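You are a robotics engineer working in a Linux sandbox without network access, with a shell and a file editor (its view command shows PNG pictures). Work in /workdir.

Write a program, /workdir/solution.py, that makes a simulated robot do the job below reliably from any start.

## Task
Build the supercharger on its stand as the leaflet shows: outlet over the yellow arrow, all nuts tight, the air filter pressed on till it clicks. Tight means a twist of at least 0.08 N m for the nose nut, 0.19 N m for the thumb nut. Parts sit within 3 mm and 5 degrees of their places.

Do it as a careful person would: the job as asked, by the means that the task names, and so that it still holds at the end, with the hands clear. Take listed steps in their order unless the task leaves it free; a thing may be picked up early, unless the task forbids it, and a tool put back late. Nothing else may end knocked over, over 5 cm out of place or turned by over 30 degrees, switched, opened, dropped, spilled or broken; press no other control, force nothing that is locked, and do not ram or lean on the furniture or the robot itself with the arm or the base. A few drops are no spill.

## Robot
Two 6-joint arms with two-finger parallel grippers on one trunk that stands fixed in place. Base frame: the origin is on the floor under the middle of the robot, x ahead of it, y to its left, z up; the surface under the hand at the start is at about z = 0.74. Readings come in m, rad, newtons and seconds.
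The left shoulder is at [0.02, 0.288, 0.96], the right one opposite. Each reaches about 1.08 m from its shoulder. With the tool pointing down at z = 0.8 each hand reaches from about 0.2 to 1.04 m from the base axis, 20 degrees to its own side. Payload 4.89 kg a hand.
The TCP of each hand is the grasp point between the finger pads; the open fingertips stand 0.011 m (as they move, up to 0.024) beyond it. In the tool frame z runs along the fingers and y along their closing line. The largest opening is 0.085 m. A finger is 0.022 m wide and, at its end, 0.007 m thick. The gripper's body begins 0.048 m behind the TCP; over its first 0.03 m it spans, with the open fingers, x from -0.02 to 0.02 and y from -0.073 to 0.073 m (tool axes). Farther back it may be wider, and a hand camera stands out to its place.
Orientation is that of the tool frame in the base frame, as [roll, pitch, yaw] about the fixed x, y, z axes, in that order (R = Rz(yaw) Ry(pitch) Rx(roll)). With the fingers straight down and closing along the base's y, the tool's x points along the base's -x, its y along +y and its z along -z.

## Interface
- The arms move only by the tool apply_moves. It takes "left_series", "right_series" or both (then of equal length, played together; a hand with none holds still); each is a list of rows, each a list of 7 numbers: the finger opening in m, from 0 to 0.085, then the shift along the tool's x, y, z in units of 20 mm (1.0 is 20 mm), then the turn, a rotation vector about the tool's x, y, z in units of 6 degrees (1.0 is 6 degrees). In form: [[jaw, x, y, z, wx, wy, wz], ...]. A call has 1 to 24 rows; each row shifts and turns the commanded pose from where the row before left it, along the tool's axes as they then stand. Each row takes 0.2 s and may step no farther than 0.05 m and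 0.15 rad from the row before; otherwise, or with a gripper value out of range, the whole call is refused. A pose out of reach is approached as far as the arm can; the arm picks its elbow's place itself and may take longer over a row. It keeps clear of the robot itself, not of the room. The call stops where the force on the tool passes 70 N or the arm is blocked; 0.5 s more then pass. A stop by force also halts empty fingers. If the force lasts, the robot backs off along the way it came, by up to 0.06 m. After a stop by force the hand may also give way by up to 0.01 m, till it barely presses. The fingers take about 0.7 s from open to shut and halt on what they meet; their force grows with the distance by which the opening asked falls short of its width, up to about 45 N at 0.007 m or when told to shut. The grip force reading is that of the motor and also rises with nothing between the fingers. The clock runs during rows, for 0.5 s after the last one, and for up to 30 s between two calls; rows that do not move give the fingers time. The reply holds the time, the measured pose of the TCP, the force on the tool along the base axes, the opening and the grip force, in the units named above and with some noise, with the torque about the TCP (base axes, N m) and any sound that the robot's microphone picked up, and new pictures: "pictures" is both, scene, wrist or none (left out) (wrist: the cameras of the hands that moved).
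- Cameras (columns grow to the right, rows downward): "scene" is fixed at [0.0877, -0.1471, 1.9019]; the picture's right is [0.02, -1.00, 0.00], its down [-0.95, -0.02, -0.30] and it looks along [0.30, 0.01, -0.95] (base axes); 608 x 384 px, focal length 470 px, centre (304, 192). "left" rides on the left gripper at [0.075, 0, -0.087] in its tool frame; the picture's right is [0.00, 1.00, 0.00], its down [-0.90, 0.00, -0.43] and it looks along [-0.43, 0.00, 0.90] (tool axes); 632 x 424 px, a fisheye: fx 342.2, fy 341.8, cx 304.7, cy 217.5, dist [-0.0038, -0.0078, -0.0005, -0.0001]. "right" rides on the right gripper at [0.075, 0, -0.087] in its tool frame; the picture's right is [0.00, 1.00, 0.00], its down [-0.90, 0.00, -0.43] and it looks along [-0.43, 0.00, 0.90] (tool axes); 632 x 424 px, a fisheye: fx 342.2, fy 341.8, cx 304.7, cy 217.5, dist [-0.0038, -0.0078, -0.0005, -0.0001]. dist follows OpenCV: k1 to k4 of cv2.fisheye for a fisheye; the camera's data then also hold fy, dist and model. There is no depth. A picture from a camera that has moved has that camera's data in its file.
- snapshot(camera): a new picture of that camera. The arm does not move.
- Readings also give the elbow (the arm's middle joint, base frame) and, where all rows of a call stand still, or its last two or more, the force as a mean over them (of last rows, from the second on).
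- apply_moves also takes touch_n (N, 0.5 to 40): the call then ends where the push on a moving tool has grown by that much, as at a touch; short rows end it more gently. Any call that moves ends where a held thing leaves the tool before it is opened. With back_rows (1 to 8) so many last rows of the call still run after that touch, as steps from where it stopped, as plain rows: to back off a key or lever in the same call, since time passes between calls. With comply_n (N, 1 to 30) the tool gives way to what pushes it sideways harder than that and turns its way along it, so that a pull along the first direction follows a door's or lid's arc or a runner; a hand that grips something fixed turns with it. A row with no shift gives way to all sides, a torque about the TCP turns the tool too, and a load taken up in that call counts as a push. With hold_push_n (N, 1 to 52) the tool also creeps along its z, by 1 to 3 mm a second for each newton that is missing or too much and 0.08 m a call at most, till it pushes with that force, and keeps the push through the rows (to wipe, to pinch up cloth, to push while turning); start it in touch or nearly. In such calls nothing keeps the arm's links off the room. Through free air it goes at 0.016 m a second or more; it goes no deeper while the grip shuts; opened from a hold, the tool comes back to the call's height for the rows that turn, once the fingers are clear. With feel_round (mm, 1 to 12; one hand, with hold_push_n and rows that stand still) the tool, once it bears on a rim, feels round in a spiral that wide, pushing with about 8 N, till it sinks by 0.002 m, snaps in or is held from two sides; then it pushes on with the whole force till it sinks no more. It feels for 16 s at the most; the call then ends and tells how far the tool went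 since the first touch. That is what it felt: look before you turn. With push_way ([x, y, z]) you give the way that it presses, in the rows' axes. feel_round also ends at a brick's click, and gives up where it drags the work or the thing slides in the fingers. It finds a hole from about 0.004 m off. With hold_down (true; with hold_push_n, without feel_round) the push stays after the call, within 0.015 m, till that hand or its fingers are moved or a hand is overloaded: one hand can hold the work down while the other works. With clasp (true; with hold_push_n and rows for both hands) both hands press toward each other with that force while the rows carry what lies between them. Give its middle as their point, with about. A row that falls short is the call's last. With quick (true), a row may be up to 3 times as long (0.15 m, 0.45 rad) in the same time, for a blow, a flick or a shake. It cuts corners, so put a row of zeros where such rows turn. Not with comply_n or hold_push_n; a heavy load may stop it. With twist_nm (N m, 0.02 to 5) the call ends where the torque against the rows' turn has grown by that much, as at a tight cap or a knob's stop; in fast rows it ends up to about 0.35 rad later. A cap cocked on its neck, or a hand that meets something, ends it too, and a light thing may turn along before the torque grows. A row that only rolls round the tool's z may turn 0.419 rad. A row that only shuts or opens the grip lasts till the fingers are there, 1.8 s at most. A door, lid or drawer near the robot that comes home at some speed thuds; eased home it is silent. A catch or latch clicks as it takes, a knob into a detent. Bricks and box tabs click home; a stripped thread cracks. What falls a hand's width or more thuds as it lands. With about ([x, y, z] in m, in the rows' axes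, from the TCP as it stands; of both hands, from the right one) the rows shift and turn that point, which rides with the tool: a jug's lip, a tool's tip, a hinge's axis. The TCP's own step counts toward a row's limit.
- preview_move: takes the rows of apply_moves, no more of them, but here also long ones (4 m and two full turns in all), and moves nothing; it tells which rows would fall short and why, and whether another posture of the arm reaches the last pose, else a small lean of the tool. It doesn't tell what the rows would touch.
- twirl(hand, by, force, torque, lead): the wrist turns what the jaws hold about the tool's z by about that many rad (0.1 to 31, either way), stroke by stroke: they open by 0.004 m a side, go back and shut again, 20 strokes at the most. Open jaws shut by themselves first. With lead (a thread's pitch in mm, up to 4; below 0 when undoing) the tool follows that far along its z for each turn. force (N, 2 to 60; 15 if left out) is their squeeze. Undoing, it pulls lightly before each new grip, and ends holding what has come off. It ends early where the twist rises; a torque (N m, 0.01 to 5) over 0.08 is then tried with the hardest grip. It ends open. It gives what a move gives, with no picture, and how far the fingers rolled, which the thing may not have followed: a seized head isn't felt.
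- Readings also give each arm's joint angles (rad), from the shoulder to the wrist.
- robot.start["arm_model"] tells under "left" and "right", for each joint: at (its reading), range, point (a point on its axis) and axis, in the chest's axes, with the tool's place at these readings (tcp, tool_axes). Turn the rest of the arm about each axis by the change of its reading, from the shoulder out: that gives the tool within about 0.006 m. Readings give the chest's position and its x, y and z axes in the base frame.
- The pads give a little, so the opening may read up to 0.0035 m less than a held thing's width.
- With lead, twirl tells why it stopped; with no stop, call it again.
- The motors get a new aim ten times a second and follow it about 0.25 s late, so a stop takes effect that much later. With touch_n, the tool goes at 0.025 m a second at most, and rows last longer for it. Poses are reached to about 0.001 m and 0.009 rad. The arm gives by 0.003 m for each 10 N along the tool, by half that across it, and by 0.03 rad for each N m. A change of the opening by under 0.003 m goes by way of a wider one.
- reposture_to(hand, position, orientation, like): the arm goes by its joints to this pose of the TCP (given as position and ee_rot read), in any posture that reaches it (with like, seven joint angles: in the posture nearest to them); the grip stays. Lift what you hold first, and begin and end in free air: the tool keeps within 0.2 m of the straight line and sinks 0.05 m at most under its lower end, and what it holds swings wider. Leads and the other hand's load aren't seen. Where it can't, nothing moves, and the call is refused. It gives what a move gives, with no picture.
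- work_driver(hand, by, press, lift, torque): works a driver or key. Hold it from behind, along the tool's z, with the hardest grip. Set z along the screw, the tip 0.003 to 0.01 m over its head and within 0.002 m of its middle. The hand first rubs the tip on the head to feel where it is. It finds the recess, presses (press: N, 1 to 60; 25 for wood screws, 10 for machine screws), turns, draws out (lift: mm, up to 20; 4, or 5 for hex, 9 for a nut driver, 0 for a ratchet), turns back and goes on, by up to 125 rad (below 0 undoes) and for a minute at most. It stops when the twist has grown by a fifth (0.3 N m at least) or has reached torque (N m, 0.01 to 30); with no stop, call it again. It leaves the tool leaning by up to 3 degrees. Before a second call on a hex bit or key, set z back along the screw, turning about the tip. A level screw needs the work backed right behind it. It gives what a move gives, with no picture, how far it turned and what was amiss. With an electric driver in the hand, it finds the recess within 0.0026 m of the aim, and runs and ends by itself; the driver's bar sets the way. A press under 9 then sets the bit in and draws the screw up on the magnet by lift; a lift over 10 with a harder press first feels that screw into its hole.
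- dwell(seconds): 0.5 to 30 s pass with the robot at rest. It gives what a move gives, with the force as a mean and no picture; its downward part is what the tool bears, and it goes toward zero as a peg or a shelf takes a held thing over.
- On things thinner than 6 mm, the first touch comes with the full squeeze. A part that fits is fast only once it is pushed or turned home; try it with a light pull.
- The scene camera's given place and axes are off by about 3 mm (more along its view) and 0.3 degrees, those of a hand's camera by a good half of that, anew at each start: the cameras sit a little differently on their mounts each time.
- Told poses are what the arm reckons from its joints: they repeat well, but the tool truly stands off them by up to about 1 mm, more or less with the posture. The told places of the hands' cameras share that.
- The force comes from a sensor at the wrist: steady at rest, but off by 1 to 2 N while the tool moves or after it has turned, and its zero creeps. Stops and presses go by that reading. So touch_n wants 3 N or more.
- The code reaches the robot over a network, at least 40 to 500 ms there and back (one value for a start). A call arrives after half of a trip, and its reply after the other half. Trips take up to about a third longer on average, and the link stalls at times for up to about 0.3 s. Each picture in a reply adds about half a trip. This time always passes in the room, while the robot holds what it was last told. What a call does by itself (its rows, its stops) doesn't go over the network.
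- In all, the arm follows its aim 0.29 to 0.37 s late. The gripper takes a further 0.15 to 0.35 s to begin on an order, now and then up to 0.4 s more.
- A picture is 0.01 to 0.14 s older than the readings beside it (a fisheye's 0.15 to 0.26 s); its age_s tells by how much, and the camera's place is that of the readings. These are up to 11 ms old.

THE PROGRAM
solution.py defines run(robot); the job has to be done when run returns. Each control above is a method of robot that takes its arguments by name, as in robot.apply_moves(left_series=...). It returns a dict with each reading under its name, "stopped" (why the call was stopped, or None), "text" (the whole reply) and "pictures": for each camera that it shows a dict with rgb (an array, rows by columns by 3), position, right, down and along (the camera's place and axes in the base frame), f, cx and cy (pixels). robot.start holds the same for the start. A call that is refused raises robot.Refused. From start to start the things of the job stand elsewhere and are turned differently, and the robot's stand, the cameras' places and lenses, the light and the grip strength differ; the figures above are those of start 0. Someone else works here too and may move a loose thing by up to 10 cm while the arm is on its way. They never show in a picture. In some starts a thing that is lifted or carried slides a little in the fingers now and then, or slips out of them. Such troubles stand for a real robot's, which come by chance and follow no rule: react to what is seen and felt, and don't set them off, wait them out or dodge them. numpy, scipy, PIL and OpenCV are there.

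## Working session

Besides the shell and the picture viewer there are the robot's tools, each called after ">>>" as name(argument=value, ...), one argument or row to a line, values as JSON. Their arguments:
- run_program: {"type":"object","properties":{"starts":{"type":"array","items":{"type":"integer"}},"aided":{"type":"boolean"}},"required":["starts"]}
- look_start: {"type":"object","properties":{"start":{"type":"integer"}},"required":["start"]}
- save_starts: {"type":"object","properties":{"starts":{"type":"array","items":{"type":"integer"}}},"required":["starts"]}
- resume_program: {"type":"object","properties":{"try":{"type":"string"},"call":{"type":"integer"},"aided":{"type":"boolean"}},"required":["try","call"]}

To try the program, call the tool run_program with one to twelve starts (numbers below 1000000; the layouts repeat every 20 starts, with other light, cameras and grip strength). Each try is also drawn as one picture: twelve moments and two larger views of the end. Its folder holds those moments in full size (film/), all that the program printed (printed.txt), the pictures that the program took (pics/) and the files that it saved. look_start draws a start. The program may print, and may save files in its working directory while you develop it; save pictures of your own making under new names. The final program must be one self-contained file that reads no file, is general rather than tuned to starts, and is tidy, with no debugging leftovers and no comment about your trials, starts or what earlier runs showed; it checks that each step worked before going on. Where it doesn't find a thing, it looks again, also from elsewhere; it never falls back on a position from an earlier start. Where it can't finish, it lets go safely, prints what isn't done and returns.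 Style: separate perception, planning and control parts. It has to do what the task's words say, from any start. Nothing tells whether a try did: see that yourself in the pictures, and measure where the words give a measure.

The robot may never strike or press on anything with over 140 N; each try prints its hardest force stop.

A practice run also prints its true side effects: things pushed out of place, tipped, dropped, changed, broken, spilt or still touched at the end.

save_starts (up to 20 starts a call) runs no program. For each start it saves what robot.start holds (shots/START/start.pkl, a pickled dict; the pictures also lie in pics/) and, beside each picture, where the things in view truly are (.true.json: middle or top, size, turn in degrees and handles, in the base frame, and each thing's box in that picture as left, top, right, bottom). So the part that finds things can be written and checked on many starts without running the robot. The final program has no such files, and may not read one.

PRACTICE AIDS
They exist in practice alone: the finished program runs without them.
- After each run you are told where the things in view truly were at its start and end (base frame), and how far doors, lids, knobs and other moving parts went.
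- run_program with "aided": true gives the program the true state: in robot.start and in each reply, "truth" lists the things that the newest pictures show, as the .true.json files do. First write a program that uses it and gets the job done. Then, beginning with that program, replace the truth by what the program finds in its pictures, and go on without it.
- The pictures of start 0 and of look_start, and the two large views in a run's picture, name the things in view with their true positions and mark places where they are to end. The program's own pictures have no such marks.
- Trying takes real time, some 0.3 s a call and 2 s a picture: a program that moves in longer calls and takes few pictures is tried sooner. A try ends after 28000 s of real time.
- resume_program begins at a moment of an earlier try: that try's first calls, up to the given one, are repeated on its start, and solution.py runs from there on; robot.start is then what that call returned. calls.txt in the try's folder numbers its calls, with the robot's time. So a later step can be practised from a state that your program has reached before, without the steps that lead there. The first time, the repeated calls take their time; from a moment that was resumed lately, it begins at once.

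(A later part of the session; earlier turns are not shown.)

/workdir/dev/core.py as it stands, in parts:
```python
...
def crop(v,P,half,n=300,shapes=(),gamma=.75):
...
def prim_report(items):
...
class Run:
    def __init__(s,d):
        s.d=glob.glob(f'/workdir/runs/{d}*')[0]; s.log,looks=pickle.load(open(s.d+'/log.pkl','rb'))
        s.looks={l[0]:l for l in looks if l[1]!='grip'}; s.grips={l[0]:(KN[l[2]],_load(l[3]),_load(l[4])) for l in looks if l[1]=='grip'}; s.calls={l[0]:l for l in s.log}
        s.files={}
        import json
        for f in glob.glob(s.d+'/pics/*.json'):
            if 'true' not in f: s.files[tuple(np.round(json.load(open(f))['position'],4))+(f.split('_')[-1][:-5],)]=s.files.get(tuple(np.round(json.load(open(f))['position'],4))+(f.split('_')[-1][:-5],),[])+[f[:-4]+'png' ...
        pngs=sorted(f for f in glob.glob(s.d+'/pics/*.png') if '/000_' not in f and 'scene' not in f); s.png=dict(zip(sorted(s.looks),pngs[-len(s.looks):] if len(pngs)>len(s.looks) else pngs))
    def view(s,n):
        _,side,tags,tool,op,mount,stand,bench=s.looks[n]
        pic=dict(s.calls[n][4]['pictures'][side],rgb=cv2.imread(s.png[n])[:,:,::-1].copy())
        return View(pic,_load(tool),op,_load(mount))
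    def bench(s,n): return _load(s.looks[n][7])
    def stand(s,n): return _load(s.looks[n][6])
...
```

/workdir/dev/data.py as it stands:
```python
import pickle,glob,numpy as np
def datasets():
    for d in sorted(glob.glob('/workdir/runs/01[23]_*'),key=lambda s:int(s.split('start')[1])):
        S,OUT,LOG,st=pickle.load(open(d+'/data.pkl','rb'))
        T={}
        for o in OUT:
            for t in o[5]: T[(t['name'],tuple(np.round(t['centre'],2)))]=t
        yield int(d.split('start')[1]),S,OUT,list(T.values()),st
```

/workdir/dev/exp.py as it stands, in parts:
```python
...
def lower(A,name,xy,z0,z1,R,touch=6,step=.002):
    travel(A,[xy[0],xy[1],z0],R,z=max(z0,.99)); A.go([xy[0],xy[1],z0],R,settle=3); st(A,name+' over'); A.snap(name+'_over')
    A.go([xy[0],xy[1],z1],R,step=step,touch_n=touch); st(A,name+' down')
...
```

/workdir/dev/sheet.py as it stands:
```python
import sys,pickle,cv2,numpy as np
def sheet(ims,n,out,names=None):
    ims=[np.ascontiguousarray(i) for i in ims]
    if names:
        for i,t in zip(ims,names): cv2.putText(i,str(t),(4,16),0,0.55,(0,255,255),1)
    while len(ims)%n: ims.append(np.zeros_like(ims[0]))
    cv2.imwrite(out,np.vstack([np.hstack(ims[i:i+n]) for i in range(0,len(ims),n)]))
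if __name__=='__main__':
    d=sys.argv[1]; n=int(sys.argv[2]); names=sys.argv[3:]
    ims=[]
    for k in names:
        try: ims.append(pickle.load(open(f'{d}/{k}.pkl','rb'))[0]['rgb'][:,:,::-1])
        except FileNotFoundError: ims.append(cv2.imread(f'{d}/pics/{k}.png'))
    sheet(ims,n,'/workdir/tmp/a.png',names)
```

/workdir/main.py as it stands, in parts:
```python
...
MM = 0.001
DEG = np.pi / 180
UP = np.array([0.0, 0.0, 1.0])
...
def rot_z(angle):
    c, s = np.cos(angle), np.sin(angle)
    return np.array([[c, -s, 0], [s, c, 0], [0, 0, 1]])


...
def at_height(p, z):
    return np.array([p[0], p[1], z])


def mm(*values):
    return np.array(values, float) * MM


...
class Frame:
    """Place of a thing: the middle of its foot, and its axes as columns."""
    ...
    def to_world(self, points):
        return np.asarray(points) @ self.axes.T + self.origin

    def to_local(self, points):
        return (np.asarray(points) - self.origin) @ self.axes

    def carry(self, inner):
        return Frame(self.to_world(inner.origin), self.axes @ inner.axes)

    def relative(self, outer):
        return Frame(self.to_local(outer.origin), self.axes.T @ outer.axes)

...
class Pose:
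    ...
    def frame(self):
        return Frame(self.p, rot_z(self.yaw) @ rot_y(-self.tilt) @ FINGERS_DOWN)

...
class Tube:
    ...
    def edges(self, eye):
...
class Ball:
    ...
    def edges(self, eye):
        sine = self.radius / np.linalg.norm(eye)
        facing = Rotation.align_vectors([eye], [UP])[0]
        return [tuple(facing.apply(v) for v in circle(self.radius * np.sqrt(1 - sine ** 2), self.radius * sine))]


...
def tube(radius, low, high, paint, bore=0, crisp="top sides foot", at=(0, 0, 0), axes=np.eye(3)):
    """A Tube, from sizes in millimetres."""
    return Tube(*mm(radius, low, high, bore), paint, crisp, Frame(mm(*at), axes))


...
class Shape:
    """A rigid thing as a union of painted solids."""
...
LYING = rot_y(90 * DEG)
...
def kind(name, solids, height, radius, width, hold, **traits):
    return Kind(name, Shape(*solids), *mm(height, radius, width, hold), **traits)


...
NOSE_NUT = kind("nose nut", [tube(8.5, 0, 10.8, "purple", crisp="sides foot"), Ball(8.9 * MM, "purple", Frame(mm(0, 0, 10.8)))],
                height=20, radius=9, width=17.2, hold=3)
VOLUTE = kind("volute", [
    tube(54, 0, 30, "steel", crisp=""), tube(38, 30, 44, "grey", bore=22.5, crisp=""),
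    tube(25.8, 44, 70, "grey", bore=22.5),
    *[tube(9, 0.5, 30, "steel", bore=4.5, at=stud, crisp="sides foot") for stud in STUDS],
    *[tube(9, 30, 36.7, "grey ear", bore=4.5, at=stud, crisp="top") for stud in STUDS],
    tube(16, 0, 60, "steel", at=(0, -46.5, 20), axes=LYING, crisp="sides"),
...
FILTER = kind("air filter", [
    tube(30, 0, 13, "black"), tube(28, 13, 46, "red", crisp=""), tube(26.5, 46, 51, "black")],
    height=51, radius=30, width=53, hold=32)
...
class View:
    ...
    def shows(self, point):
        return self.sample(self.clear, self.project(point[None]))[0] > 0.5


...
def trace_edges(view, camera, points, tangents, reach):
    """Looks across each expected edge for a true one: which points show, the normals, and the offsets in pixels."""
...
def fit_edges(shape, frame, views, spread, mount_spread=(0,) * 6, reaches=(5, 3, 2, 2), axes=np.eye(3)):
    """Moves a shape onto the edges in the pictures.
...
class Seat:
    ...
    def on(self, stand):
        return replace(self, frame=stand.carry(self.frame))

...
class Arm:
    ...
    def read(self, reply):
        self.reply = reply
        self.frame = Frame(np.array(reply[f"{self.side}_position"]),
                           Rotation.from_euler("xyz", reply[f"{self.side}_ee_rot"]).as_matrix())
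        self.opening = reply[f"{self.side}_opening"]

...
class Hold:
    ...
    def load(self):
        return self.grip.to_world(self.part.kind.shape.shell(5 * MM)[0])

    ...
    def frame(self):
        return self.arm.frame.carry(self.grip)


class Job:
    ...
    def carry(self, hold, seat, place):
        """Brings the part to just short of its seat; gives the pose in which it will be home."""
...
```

```bash
cd /workdir && grep -E "^   (stroke|curve|free|own|twirl|push|plan|seen)|^==" runs/019_start0/trace.txt | cut -c1-520
```

```text
   plan nose nut right yaw -15 tilt 0 > yaw 15 tilt 0
   plan nose nut right yaw -15 tilt 0 > yaw 15 tilt 0
   seen_grip nose nut at [-0.7  0.2 27.5] d [ 0.1 -0.  -0.2] rot 0.0 sup 0.80
   seen_grip nose nut at [-0.6  0.3 27.4] d [ 0.1  0.1 -0.1] rot 0.0 sup 0.80
   stroke total -2.7 grip 15.7 held 0.02 dF [0.  0.  0.2]
   stroke total -8.3 grip 12.5 held 0.02 dF [0.3 0.2 2.4]
   stroke total -13.9 grip 13.0 held 0.02 dF [ 0.  -0.2  2.6]
   stroke total -19.5 grip 16.5 held 0.02 dF [-0.1  0.1  3.2]
   stroke total -25.1 grip 12.7 held 0.00 dF [ 0.4 -0.2  2.7]
   stroke total -30.7 grip 12.8 held 0.02 dF [ 0.3 -0.8  3.4]
   stroke total -36.3 grip 17.1 held 0.01 dF [0.3 0.1 2.7]
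   stroke total -41.9 grip 12.9 held 0.06 dF [-0.3 -0.3 -0.9]
   own 0.022 0.09 time_s: 683.0
   free 0.10
== done 13 call 442 t691 real 151 nose nut truth-seat [0.4 0.  1. ] tilt 0
   plan volute right yaw -155 tilt 0 > yaw 30 tilt 0
   plan volute right yaw -35 tilt 0 > yaw 150 tilt 0
   seen_grip volute at [ 0.4  0.4 66.8] d [ 0.2 -0.1 -0.5] rot -0.2 sup 0.73
   seen_grip volute at [ 0.4  0.4 66.7] d [ 0.   0.  -0.1] rot -0.0 sup 0.81
== done 14 call 468 t730 real 190 volute truth-seat [ -0.6 -15.   -0. ] tilt 0
   plan thumb nut right yaw -15 tilt 0 > yaw 15 tilt 0
   plan thumb nut right yaw -15 tilt 0 > yaw 15 tilt 0
   seen_grip thumb nut at [-0.1  0.2 27.9] d [ 0.1 -0.  -0.4] rot -0.4 sup 0.83
   seen_grip thumb nut at [-0.2  0.3 28.3] d [-0.1  0.1  0.3] rot -0.1 sup 0.81
   stroke total -2.7 grip 6.5 held 0.02 dF [ 3.5  0.5 -0.8]
   stroke total -8.3 grip 10.3 held 0.01 dF [-0.3 -3.5  2.9]
   stroke total -13.9 grip 13.4 held 0.03 dF [ 2.5 -3.2  1.5]
   stroke total -19.5 grip 7.6 held 0.01 dF [ 2.8 -3.   2.3]
   stroke total -25.1 grip 10.4 held 0.02 dF [ 1.9 -2.9  1.8]
   stroke total -30.7 grip 9.0 held 0.02 dF [ 4.5 -0.5  1.8]
   stroke total -36.3 grip 11.4 held 0.02 dF [ 2.7 -2.6  1.3]
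   stroke total -41.9 grip 9.9 held -0.01 dF [ 5.  -1.1  0.5]
   stroke total -47.5 grip 12.3 held 0.04 dF [ 4.2 -2.9  0.2]
   stroke total -53.1 grip 9.0 held 0.04 dF [ 4.8 -2.3 -0.4]
   stroke total -58.7 grip 7.4 held 0.06 dF [ 5.7 -3.2 -0.5]
   curve 0.000:0.19 0.033:0.30 0.073:0.35 0.112:0.32 0.154:0.30 0.201:0.26 0.241:0.26 0.281:0.23 0.324:0.17 0.356:0.23 0.401:0.24 0.435:0.36 0.471:0.40 0.513:0.45 0.548:0.43 0.592:0.47 0.630:0.51 0.670:0.54 0.709:0.51 0.752:0.48 0.793:0.47 0.829:0.43 0.878:0.41 0.916:0.37 0.960:0.33 1.000:0.30 1.042:0.25 1.080:0.21 1.120:0.32 1.157:0.41 1.192:0.50 | 
   free 0.21
== done 15 call 572 t928 real 480 thumb nut truth-seat [ 0.4  0.1 -1.5] tilt 0
   plan thumb nut right yaw -15 tilt 0 > yaw 75 tilt 0
   plan thumb nut right yaw -15 tilt 0 > yaw 75 tilt 0
   seen_grip thumb nut at [-0.2  0.2 27.4] d [ 0.1 -0.  -0.5] rot -0.5 sup 0.83
   seen_grip thumb nut at [-0.2  0.1 27.7] d [-0.1 -0.1  0.4] rot -0.2 sup 0.91
   stroke total -3.6 grip 10.9 held 0.02 dF [-0.7 -1.9  0.4]
   stroke total -9.2 grip 12.9 held 0.03 dF [-0.7 -3.2  2.7]
   stroke total -14.8 grip 9.2 held 0.01 dF [3.7 0.1 0. ]
   stroke total -20.4 grip 12.2 held 0.02 dF [ 0.7 -2.7  0.4]
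   stroke total -26.0 grip 9.3 held 0.03 dF [ 5.  -0.3  1.6]
   stroke total -31.6 grip 11.2 held 0.02 dF [-0.6 -2.9  2.6]
   stroke total -37.2 grip 9.8 held 0.03 dF [5.5 0.  2.2]
   stroke total -42.8 grip 11.9 held 0.14 dF [ 3.4 -1.6  0. ]
   twirl time_s: 1060.9
   curve 0.000:-0.01 0.003:0.16 0.010:0.20 0.022:0.19 0.035:0.23 0.040:0.12 0.052:0.27 0.059:0.22 0.070:0.26 0.082:0.30 0.094:0.25 0.099:0.19 0.110:0.26 0.120:0.33 0.132:0.35 0.141:0.32 0.148:0.27 0.157:0.32 0.169:0.27 0.178:0.38 0.190:0.29 0.199:0.28 0.211:0.21 0.219:0.29 0.232:0.32 0.241:0.28 0.251:0.31 0.257:0.16 0.267:0.29 0.279:0.30 0.289:0.34 | 
   free 0.02
== done 16 call 665 t1104 real 728 thumb nut truth-seat [ 0.2  0.  -1.5] tilt 0
   plan thumb nut right yaw -30 tilt -8 > yaw 15 tilt -8
   plan thumb nut right yaw -30 tilt -8 > yaw 15 tilt -8
   seen_grip thumb nut at [-2.6  0.3 28.7] d [ 0.2 -0.1 -0.7] rot -0.3 sup 0.77
   seen_grip thumb nut at [-2.7  0.3 28.7] d [-0.1 -0.   0.1] rot -0.1 sup 0.88
   stroke total -2.7 grip 6.6 held 0.01 dF [ 6.5 -0.1 -0.2]
   stroke total -8.4 grip 9.9 held 0.02 dF [ 4.  -3.7  0.5]
   stroke total -14.1 grip 9.8 held 0.00 dF [ 4.  -3.3  0.3]
   stroke total -19.8 grip 10.1 held 0.02 dF [ 5.1 -0.6  0.3]
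   stroke total -25.5 grip 9.8 held 0.02 dF [ 4.5 -2.6  0.5]
   stroke total -31.2 grip 10.0 held 0.03 dF [ 3.6 -0.7 -0.6]
   stroke total -36.9 grip 9.5 held 0.02 dF [ 4.1 -0.2 -0.2]
   stroke total -42.6 grip 10.0 held 0.03 dF [ 2.4 -1.1  0.3]
   stroke total -48.3 grip 8.8 held 0.07 dF [ 3.8 -1.5  0.1]
   own 0.120 0.14 time_s: 1235.5
   curve 0.000:0.05 0.002:0.22 0.012:0.27 0.019:0.18 0.031:0.21 0.043:0.29 0.049:0.22 0.061:0.25 0.072:0.30 0.079:0.18 0.089:0.32 0.101:0.21 0.114:0.30 0.119:0.13 0.129:0.31 0.140:0.25 0.152:0.26 0.162:0.33 0.173:0.35 0.180:0.31 0.189:0.32 0.198:0.32 0.211:0.27 0.222:0.30 0.232:0.34 0.248:0.23 0.251:0.26 0.262:0.24 0.272:0.37 0.283:0.28 0.290:0.22 | 
   free 0.03
== done 17 call 762 t1281 real 973 thumb nut truth-seat [ 0.4 -0.1 -1.5] tilt 0
   plan thumb nut right yaw -30 tilt 0 > yaw 75 tilt 0
   plan thumb nut right yaw -30 tilt 0 > yaw 75 tilt 0
   seen_grip thumb nut at [ 0.2  0.3 27.5] d [ 0.1  0.  -0.5] rot -0.5 sup 0.80
   seen_grip thumb nut at [ 0.1  0.2 27.7] d [-0.1 -0.1  0.2] rot -0.2 sup 0.75
   stroke total -3.9 grip 10.9 held 0.04 dF [ 2.7  0.  -0.1]
   stroke total -9.5 grip 8.3 held 0.02 dF [2.4 0.  2.4]
   stroke total -15.1 grip 10.4 held 0.04 dF [ 2.3 -0.1 -0.3]
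   stroke total -20.7 grip 9.4 held 0.04 dF [ 3.8 -1.1 -0.5]
   stroke total -26.3 grip 11.5 held 0.04 dF [ 0.  -3.6  3.1]
   stroke total -31.9 grip 9.9 held 0.03 dF [ 3.5 -0.9  1.8]
   stroke total -37.5 grip 11.8 held 0.03 dF [-0.1 -3.8  2.7]
   stroke total -43.1 grip 10.0 held 0.10 dF [ 3.6 -2.5  0.1]
   curve 0.000:0.02 0.004:0.11 0.020:0.19 0.027:0.13 0.034:0.14 0.050:0.14 0.057:0.16 0.064:0.24 0.078:0.19 0.084:0.17 0.098:0.14 0.104:0.19 0.118:0.18 0.124:0.16 0.137:0.30 0.142:0.22 0.154:0.24 0.161:0.16 0.173:0.26 0.180:0.25 0.194:0.30 0.205:0.32 | 
   free 0.03
== done 18 call 841 t1427 real 1156 thumb nut truth-seat [ 0.5  0.  -1.5] tilt 0
   plan outlet coupler right yaw 90 tilt -15 > yaw -90 tilt -15
   plan outlet coupler right yaw 90 tilt -15 > yaw -90 tilt -15
   seen_grip outlet coupler at [22.1  0.2 19.3] d [ 0.2 -0.  -0.5] rot 0.6 sup 0.74
   seen_grip outlet coupler at [21.6  0.2 19.9] d [-0.6  0.   0.6] rot -0.3 sup 0.66
   push [-45.9 -74.6 108.4] 7.0 False
   push [-46.  -74.6 108.3] 10.6 False
   push [-46.  -74.5 108.3] 17.1 False
   push [-45.9 -74.5 108.3] 20.3 False
   push [-45.9 -74.5 108.3] 26.9 False
   push [-45.9 -74.5 108.2] 30.2 False
   push [-45.9 -74.4 108.1] 36.1 False
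   push [-45.9 -74.3 108. ] 38.7 False
   push [-45.9 -73.  107.7] 40.2 False
   push [-45.9 -73.  107.7] 44.6 False
   push [-45.9 -70.5 107.8] 40.3 False
   push [-45.9 -70.3 107.9] 44.4 False
   push [-45.8 -66.6 107.8] 38.7 False
   push [-45.8 -66.5 107.8] 41.7 False
   push [-45.8 -63.4 107.8] 38.0 False
   push [-45.6 -59.9 108. ] 31.4 False
   push [-45.8 -58.2 107.7] 31.1 False
   push [-45.8 -57.2 108.1] 31.4 False
   push [-45.7 -56.6 108.2] 36.9 False
   push [-45.4 -56.3 108. ] 41.2 False
   push [-45.2 -56.1 108. ] 44.8 False
   push [-45.1 -55.8 108.1] 51.3 False
== done 19 call 893 t1495 real 1264 outlet coupler truth-seat [ 0.  -1.1 -2. ] tilt 90
   plan air filter right yaw 0 tilt 0 > yaw 15 tilt 0
   plan air filter right yaw 0 tilt 0 > yaw 15 tilt 0
   plan air filter right yaw 0 tilt 0 > yaw 15 tilt 0
   seen_grip air filter at [ 0.5  0.4 51.3] d [ 0.5 -0.1 -1.2] rot -0.0 sup 0.88
   seen_grip air filter at [ 0.7  0.4 51.3] d [ 0.2 -0.   0. ] rot 0.2 sup 0.95
   push [  1.6   1.  147. ] 2.1 False
   push [  1.6   1.  147. ] 4.5 False
   push [  1.7   1.  147. ] 8.7 False
   push [  1.7   0.9 147. ] 11.3 False
   push [  1.7   0.9 147. ] 15.9 False
   push [  1.7   0.9 147. ] 18.3 False
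   push [  1.7   0.9 147. ] 22.9 False
   push [  1.8   0.8 146.9] 25.6 False
   push [  1.9   0.8 146.9] 29.8 False
   push [  1.9   0.8 146.9] 32.4 False
   push [  2.    0.9 146.9] 36.4 False
   push [  2.    1.  146.9] 38.9 False
   push [  2.    1.1 146.7] 42.9 False
   push [  2.4   1.1 146.3] 45.4 False
== done 20 call 954 t1578 real 1361 air filter truth-seat [0.4 0.  2.5] tilt 0
```

View /workdir/runs/019_start0/film.png

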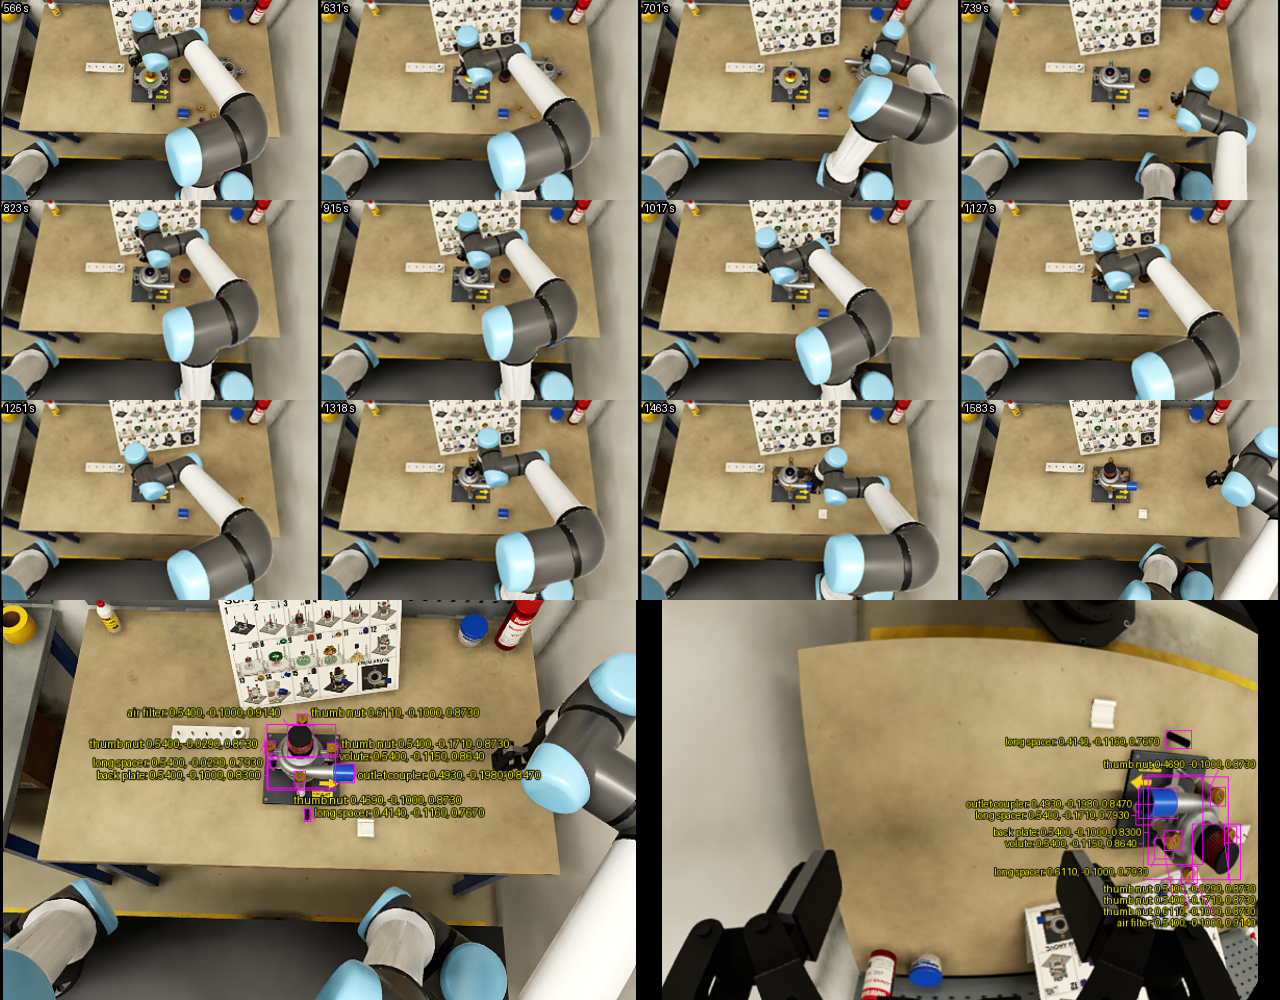

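```bash
cd /workdir
python3 - <<'E'
import pickle,numpy as np
log,_=pickle.load(open('runs/019_start0/log.pkl','rb'))
for n,name,tags,k,r in log:
    t=r.get('text','')
    if any(w in t.lower() for w in ('click','sound','thud','crack','microphone')): print(n,tags[:3],[l for l in t.split('\n') if any(w in l.lower() for w in ('click','sound','thud','crack','microphone'))],[a for a in r if 'sound' in a or 'heard' in a])
    if name=='twirl': print(t[-700:])
    if 'twist_nm' in k: print(n,r['stopped'],r['right_finger_force'])
E
grep -nE "^(45[6-9]|46[0-5]|86[0-6]|92[6-9]|93[0-6]|949|950) " runs/019_start0/trace.txt | cut -d: -f2- | cut -c1-190; sed -n '1p;380,382p' runs/019_start0/calls.txt | cut -c1-150; wc -l runs/019_start0/calls.txt
```

```text
436 stopped in row 4 (right hand): the torque grew by the amount asked; the commanded pose is now the measured one 44.9
26, -0.02, 0.0]
left_opening: 0.0853
left_finger_force: 0.0
left_joint angles: [-0.623, -0.405, 0.0, 1.948, 1.541, 1.571, -0.623]
left_elbow: [-0.0719, 0.3171, 1.3512]
right_position: [0.5405, -0.0284, 0.8878]
right_ee_rot: [-3.14, 0.005, -1.99]
right_ft_force: [-0.7, 0.1, 0.4]
right_mean force: [-0.68, 0.23, 0.33]
right_ft_torque: [-0.03, -0.1, 0.0]
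right_opening: 0.036
right_finger_force: 0.0
right_joint angles: [0.464, 0.429, 0.0, 1.728, 2.162, 1.567, -0.688]
right_elbow: [0.215, -0.3338, 1.3463]
chest position: [0.0, -0.0001, 0.9599]
chest axes: [[1.0, 0.0, 0.0], [0.0, 1.0, 0.0], [0.0, 0.0, 1.0]]
fingers rolled: 0.14
strokes: 2
stopped: the twist at the wrist rose to the torque asked for
724 stopped in row 7 (right hand): the torque grew by the amount asked; the commanded pose is now the measured one 37.0
456 t709 look<pick<install
457 t712 move<carry<install r n3 p[ 615.9 -481.3  837.3] F[ 0.  -0.5 -4. ] T[40 50 10] o51.2
458 t713 move<travel<carry r n3 p[ 616.1 -481.2  973.9] F[-0.2 -0.1 -4.7] T[ 10  30 -10] o51.2
459 t719 move<go<travel r n23 p[539.2 -99.8 974. ] F[  4.1   1.3 -12.5] T[-370  480 -220] o51.2
460 t719 look<check_grip<carry
461 t720 move<go<settle r n1 p[539.2 -99.8 965.7] F[  3.9   1.5 -12.2] T[-390  440 -220] o51.2
462 t722 move<go<settle r n1 p[540.4 -98.9 965.6] F[  4.    1.3 -12.1] T[-370  450 -220] o51.2
463 t725 move<feel<slide_on r n10 p[540.4 -99.9 947.8] F[-0.2 -0.5 -3.9] T[  40 -110  -30] o51.2 stopped=stopped in row 10 (right hand): the force on the tool changed by as much as was asked
464 t726 set_jaws<let_go<lg r n1 p[540.1 -99.2 948.8] F[-0.1  0.5 -0.7] T[-80 -10 -10] o64.0
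465 t728 move<let_go<lg r n2 p[540.3 -99.3 978. ] F[-0.1  0.1 -1. ] T[-30   0 -10] o64.0
860 t1455 look<check_grip<carry
861 t1457 move<go<settle r n1 p[ 492.  -239.5  862.4] F[-5.4 -1.6  9.5] T[  70 -640   70] o40.7
862 t1460 move<feel<slide_on r n10 p[ 492.4 -220.   861.9] F[-0.2 -0.4  0.1] T[ 40 -60 -10] o40.7
863 t1461 move<feel<slide_on r n4 p[ 492.9 -202.2  862.1] F[ 1.4 -1.8 -3.6] T[-70 -20 -10] o40.7
864 t1463 move<feel<slide_on r n3 p[ 493.  -200.3  862. ] F[ 0.3 -2.2 -0.4] T[ 0 30 50] o40.7 stopped=stopped in row 3 (right hand): the force on the tool changed by as much as was asked; th
865 t1464 move<lg<install r n1 p[ 493.  -200.3  862.1] F[ 3.7 -7.  -3. ] T[-10  40  90] o40.7
866 t1465 move<lg<install r n1 p[ 493.  -200.3  862.1] F[  1.  -10.6  -2.9] T[ 20  60 160] o40.7
926 t1544 look<pick<install
927 t1546 move<carry<install r n3 p[ 584.9 -267.7  822. ] F[ 0.1  0.4 -0.9] T[-60  30 -10] o52.4
928 t1548 move<travel<carry r n4 p[ 585.5 -267.7  973. ] F[-0.1  0.3 -1.1] T[-40 -30 -20] o52.4
929 t1549 move<travel<carry r n4 p[539.5 -99.6 972.6] F[ 0.6  0.  -1.2] T[-10  70 -30] o52.4
930 t1550 move<go<travel r n1 p[ 539.8 -100.1  962.9] F[ 0.7  0.2 -1.2] T[-40  90 -20] o52.4
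931 t1550 look<check_grip<carry
932 t1552 move<go<settle r n1 p[ 539.7 -100.   955.2] F[ 0.9  0.4 -1.2] T[-70 120   0] o52.4
933 t1555 move<feel<slide_on r n10 p[541.3 -99.3 939.4] F[ 3.8  1.6 -1.8] T[-70 -40  10] o52.4 stopped=stopped in row 10 (right hand): the force on the tool changed by as much as was asked; 
934 t1556 move<lg<install r n1 p[541.3 -99.3 939.4] F[3.5 3.6 2.1] T[-60 -10 -30] o52.4
935 t1557 move<lg<install r n1 p[541.3 -99.3 939.4] F[2.7 3.7 4.5] T[-120  -40  -20] o52.4
936 t1558 move<lg<install r n1 p[541.2 -99.3 939.4] F[2.  3.5 8.7] T[-160   10  -30] o52.4
949 t1572 move<lg<install r n1 p[541.6 -99.5 938.7] F[-0.4  1.4 13.7] T[  30 -200   50] o52.8
950 t1574 set_jaws<let_go<lg r n1 p[541.6 -99.5 938.7] F[-0.4  0.1  0.3] T[-20 -70   0] o65.2
1 1.0 s apply_moves
380 565.9 s snapshot
381 566.8 s preview_move
382 568.8 s apply_moves
956 runs/019_start0/calls.txt
```

View /workdir/start0/pics/000_scene.png

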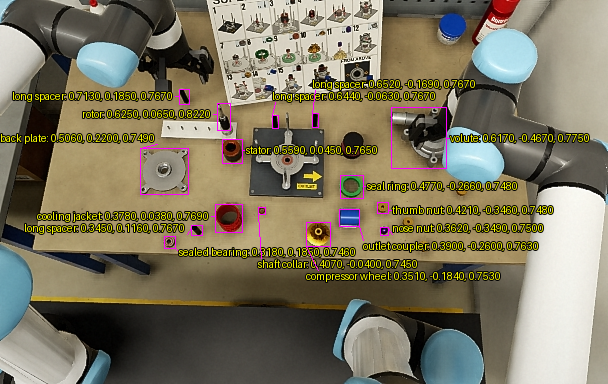

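```bash
cd /workdir
python3 - <<'E'
import pickle
log,_=pickle.load(open('/workdir/runs/016_start0/log.pkl','rb')); print([(n,r['heard']) for n,_,_,_,r in log if 'heard' in r])
E
rm -f tmp/a.png; cat > tmp/a.py <<'E'
exec(open("dev/core.py").read())
ims=[]
for d in ('016','019'):
    R=Run(d)
    for n in R.looks:
        if R.tags(n)[:3]==['look','look_at','install']:
            v=R.view(n); B=R.bench(n); p=B.seated[-1]; f=R.stand(n).carry(B.stand.relative(p.frame))
            if d=='016' and p.kind is NOSE_NUT or len(B.seated) in (5,7,16,17): continue
            ims.append(crop(v,f.to_world(UP*p.kind.height/2),max(.035,p.kind.radius*1.2,p.kind.height*.5),300,[(p.kind.shape,f)]))
while len(ims)%4: ims.append(ims[0]*0)
cv2.imwrite('tmp/a.png',np.vstack([np.hstack(ims[i:i+4]) for i in range(0,len(ims),4)]))
E
python3 tmp/a.py
```

```text
[(210, 'thud')]
```

View /workdir/tmp/a.png

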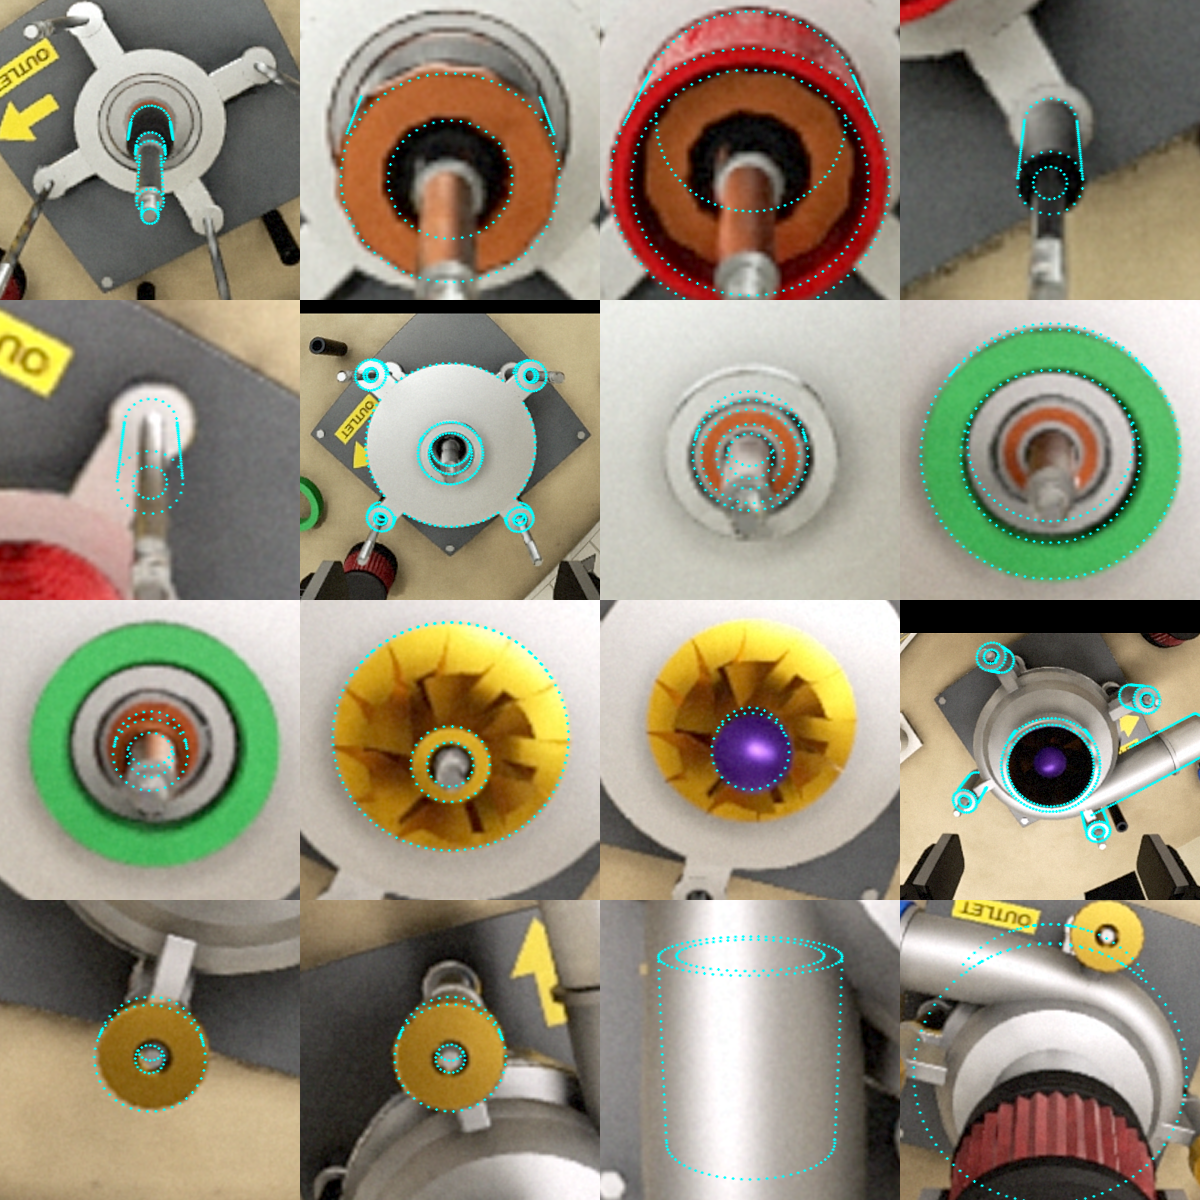

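```bash
cd /workdir && sed -i "s|pngs=sorted(f for f in glob.glob(s.d+'/pics/\*.png') if '/000_' not in f and 'scene' not in f)|pngs=sorted((f for f in glob.glob(s.d+'/pics/*.png') if '/000_' not in f and 'scene' not in f),key=lambda f:int(f.split('/')[-1].split('_')[0]))|" dev/core.py; rm -f tmp/a.png; cat > tmp/a.py <<'E'
exec(open("dev/core.py").read())
ims=[]
R=Run('019')
for n in R.looks:
    if R.tags(n)[:3]==['look','look_at','install']:
        v=R.view(n); B=R.bench(n); p=B.seated[-1]; S=R.stand(n); f=S.carry(B.stand.relative(p.frame))
        if len(B.seated) not in (14,18,19,20): continue
        sh=[(p.kind.shape,f)]
        ims.append(crop(v,f.to_world(UP*p.kind.height/2),max(.02,p.kind.radius*1.3,p.kind.height*.8),500,sh))
        F=fit_edges(p.kind.shape,f,[v],[2*MM,2*MM,0,0,0,.03 if p.kind is VOLUTE else 0]); print(p.kind.name,S.to_local(F.frame.to_world(UP*p.kind.height/2))*1e3,F.support,S.origin*1e3,S.yaw/DEG)
cv2.imwrite('tmp/a.png',np.vstack([np.hstack(ims[i:i+2]) for i in range(0,len(ims),2)]))
print([t for t in R.calls[954][4]['truth'] if t['name'] in('air filter','outlet coupler','volute')])
E
python3 tmp/a.py
```

```text
volute [ -0.26  -0.81 124.  ] 0.07834101382488479 [539.63 -99.77 740.01] -0.2770233545984186
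thumb nut [  0.22 -71.01 134.5 ] 0.28125 [539.63 -99.77 740.01] -0.2770233545984186
outlet coupler [-45.02 -95.87 109.  ] 0.2660098522167488 [539.63 -99.77 740.01] -0.2770233545984186
air filter [  0.2    0.88 171.5 ] 0.8136645962732919 [539.63 -99.77 740.01] -0.2770233545984186
[{'name': 'volute', 'centre': [0.54, -0.115, 0.864], 'size': [0.191, 0.16, 0.07], 'yaw': -90.0, 'tilt': 0, 'foot_top_z': [0.829, 0.899]}, {'name': 'outlet coupler', 'centre': [0.493, -0.198, 0.847], 'size': [0.041, 0.041, 0.046], 'yaw': 1.0, 'tilt': 90, 'foot_top_z': [0.825, 0.869]}, {'name': 'air filter', 'centre': [0.54, -0.1, 0.914], 'size': [0.059, 0.059, 0.055], 'yaw': 28.0, 'tilt': 0, 'foot_top_z': [0.887, 0.942]}]
```

View /workdir/tmp/a.png

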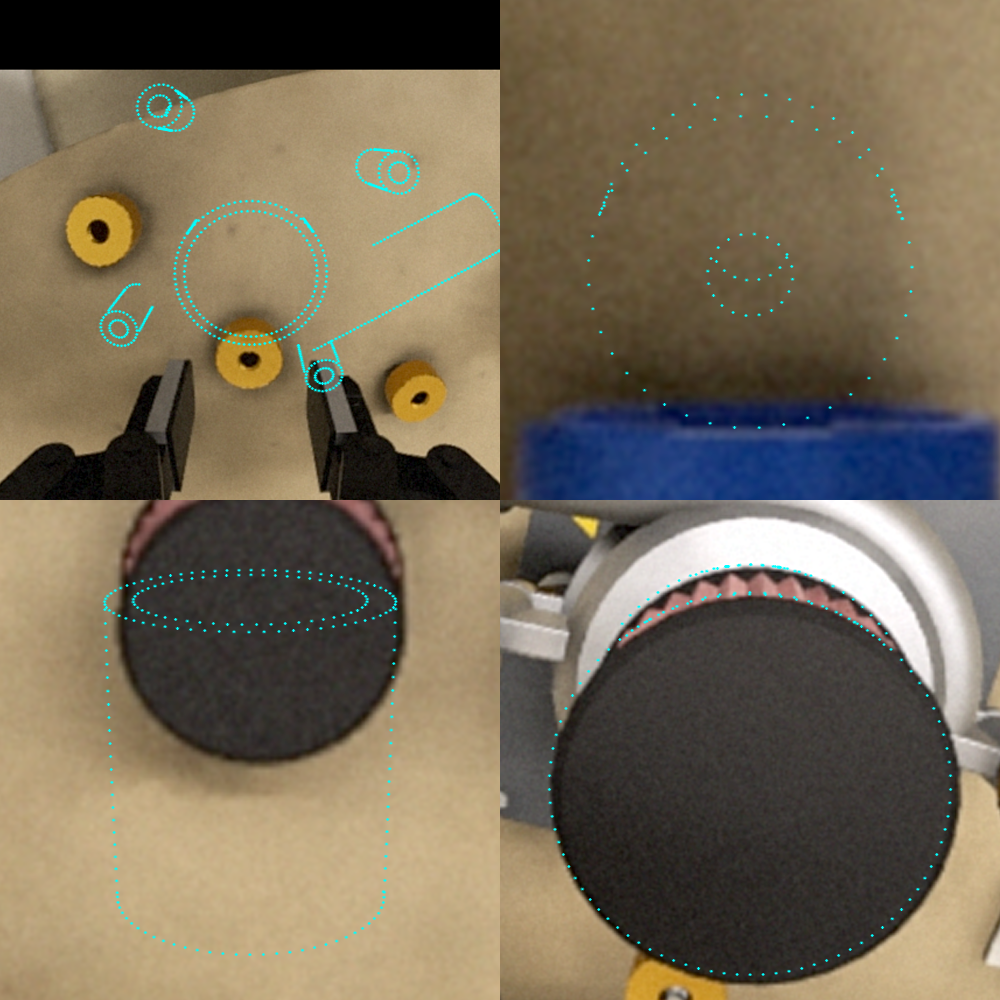

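```bash
cd /workdir && python3 - <<'E'
s=open('dev/core.py').read()
a=s.index("        s.files={}"); b=s.index("    def view(s,n)")
s=s[:a]+"""        pngs=sorted((f for f in glob.glob(s.d+'/pics/*.png') if '/000_' not in f and 'scene' not in f),key=lambda f:int(f.split('/')[-1].split('_')[0]))
        snaps=[l[0] for l in s.log if l[1]=='snapshot' and l[3]['camera']!='scene']; s.png=dict(zip(snaps[::-1],pngs[::-1]))
"""+s[b:]
open('dev/core.py','w').write(s)
E
rm -f tmp/a.png; sed -i 's/,500,sh)/,400,sh)/; /^print/d' tmp/a.py; python3 tmp/a.py
```

```text
volute [ -0.48   0.36 124.  ] 0.8064516129032258 [539.63 -99.77 740.01] -0.2770233545984186
thumb nut [ -0.09 -71.33 134.5 ] 0.8020833333333334 [539.63 -99.77 740.01] -0.2770233545984186
outlet coupler [-46.17 -97.3  109.  ] 0.5073891625615764 [539.63 -99.77 740.01] -0.2770233545984186
air filter [  0.2    0.88 171.5 ] 0.8136645962732919 [539.63 -99.77 740.01] -0.2770233545984186
```

View /workdir/tmp/a.png

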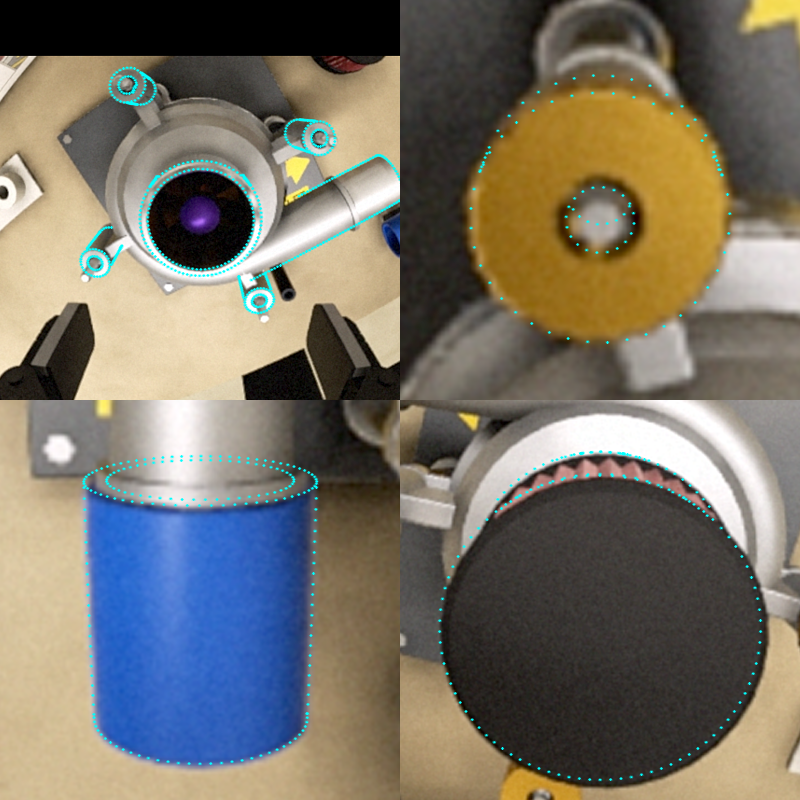

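```bash
cd /workdir && cat > tmp/a.py <<'E'
exec(open("dev/core.py").read())
R=Run('019')
F2=Shape(tube(29.7, 0, 13, "black"), tube(28, 13, 50, "red", crisp=""), tube(26, 50, 55, "black"))
items=[]
for n in R.looks:
    if n>=894:
        v=R.view(n); t=[t for t in R.calls[n][4]['truth'] if t['name']=='air filter']
        if not t: continue
        f=Frame(at_height(np.array(t[0]['centre']),t[0]['foot_top_z'][0]))
        if not v.shows(f.origin): continue
        F=fit_edges(F2,f,[v],[2*MM,2*MM,0,0,0,0]); print(n,(F.frame.origin-f.origin)*1e3,F.support, fit_edges(FILTER.shape,f,[v],[2*MM,2*MM,0,0,0,0]).support); items.append((F2,F.frame,v))
prim_report(items)
print('volute'); items=[]
for n in R.looks:
    if 467<n<863:
        v=R.view(n); f=Frame(np.array([.54,-.1,.829]),rot_z(-90*DEG))
        if v.shows(f.to_world(mm(80,-46,20))) and np.linalg.norm(v.eye-f.origin)<.3: items.append((VOLUTE.shape,fit_edges(VOLUTE.shape,f,[v],[1*MM,1*MM,0,0,0,.01]).frame,v))
print(len(items))
for z in (17,18,19,20,21):
  for y in (-47.5,-46.5,-45.5):
    P=Shape(tube(16,0,110,'steel',at=(0,y,z),axes=LYING,crisp='sides')); e=[]
    for _,f,v in items:
        p,t=P.edges(f.to_local(v.eye)); sh,px,nn,m=trace_edges(v,v.camera,f.to_world(p),t@f.axes.T,3); e.append(abs(m[sh&np.isfinite(m)]))
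    print(z,y,'%.2f'%np.median(np.concatenate(e)),end=' | ')
  print()
E
python3 tmp/a.py
```

```text
909 [-0.31 -0.89  0.  ] 0.5 0.5145631067961165
911 [-1.16  2.09  0.  ] 0.6422764227642277 0.6345381526104418
917 [-0.43  0.42  0.  ] 0.9519230769230769 0.9530516431924883
921 [-0.57  0.39  0.  ] 0.6651376146788991 0.9095022624434389
926 [-0.99  1.02  0.  ] 0.5301204819277109 0.6
931 [-0.43 -0.01  0.  ] 0.6686390532544378 0.5263157894736842
954 [-0.63  0.97  0.  ] 0.6518987341772152 0.7654320987654321
   r29.7 z0.0 rim n 241 found 0.85 dr,dz [-0.56  1.89] mad 0.35
   r29.7 z13.0 rim n 296 found 0.90 dr,dz [-0.07  0.13] mad 0.58
   r29.7 z6.5 side n 83 found 0.84 dr,dz [-0.38  0.  ] mad 0.26
   r26.0 z50.0 rim n 180 found 1.00 dr,dz [-0.    0.11] mad 0.22
   r26.0 z55.0 rim n 447 found 0.98 dr,dz [-0.16 -0.61] mad 0.37
   r26.0 z52.5 side n 16 found 1.00 dr,dz [0.01 0.  ] mad 0.62
volute
6
17 -47.5 1.05 | 17 -46.5 1.52 | 17 -45.5 1.06 | 
18 -47.5 1.21 | 18 -46.5 1.17 | 18 -45.5 1.12 | 
19 -47.5 1.51 | 19 -46.5 0.70 | 19 -45.5 1.38 | 
20 -47.5 1.57 | 20 -46.5 0.40 | 20 -45.5 1.62 | 
21 -47.5 1.33 | 21 -46.5 0.66 | 21 -45.5 1.71 | 
```

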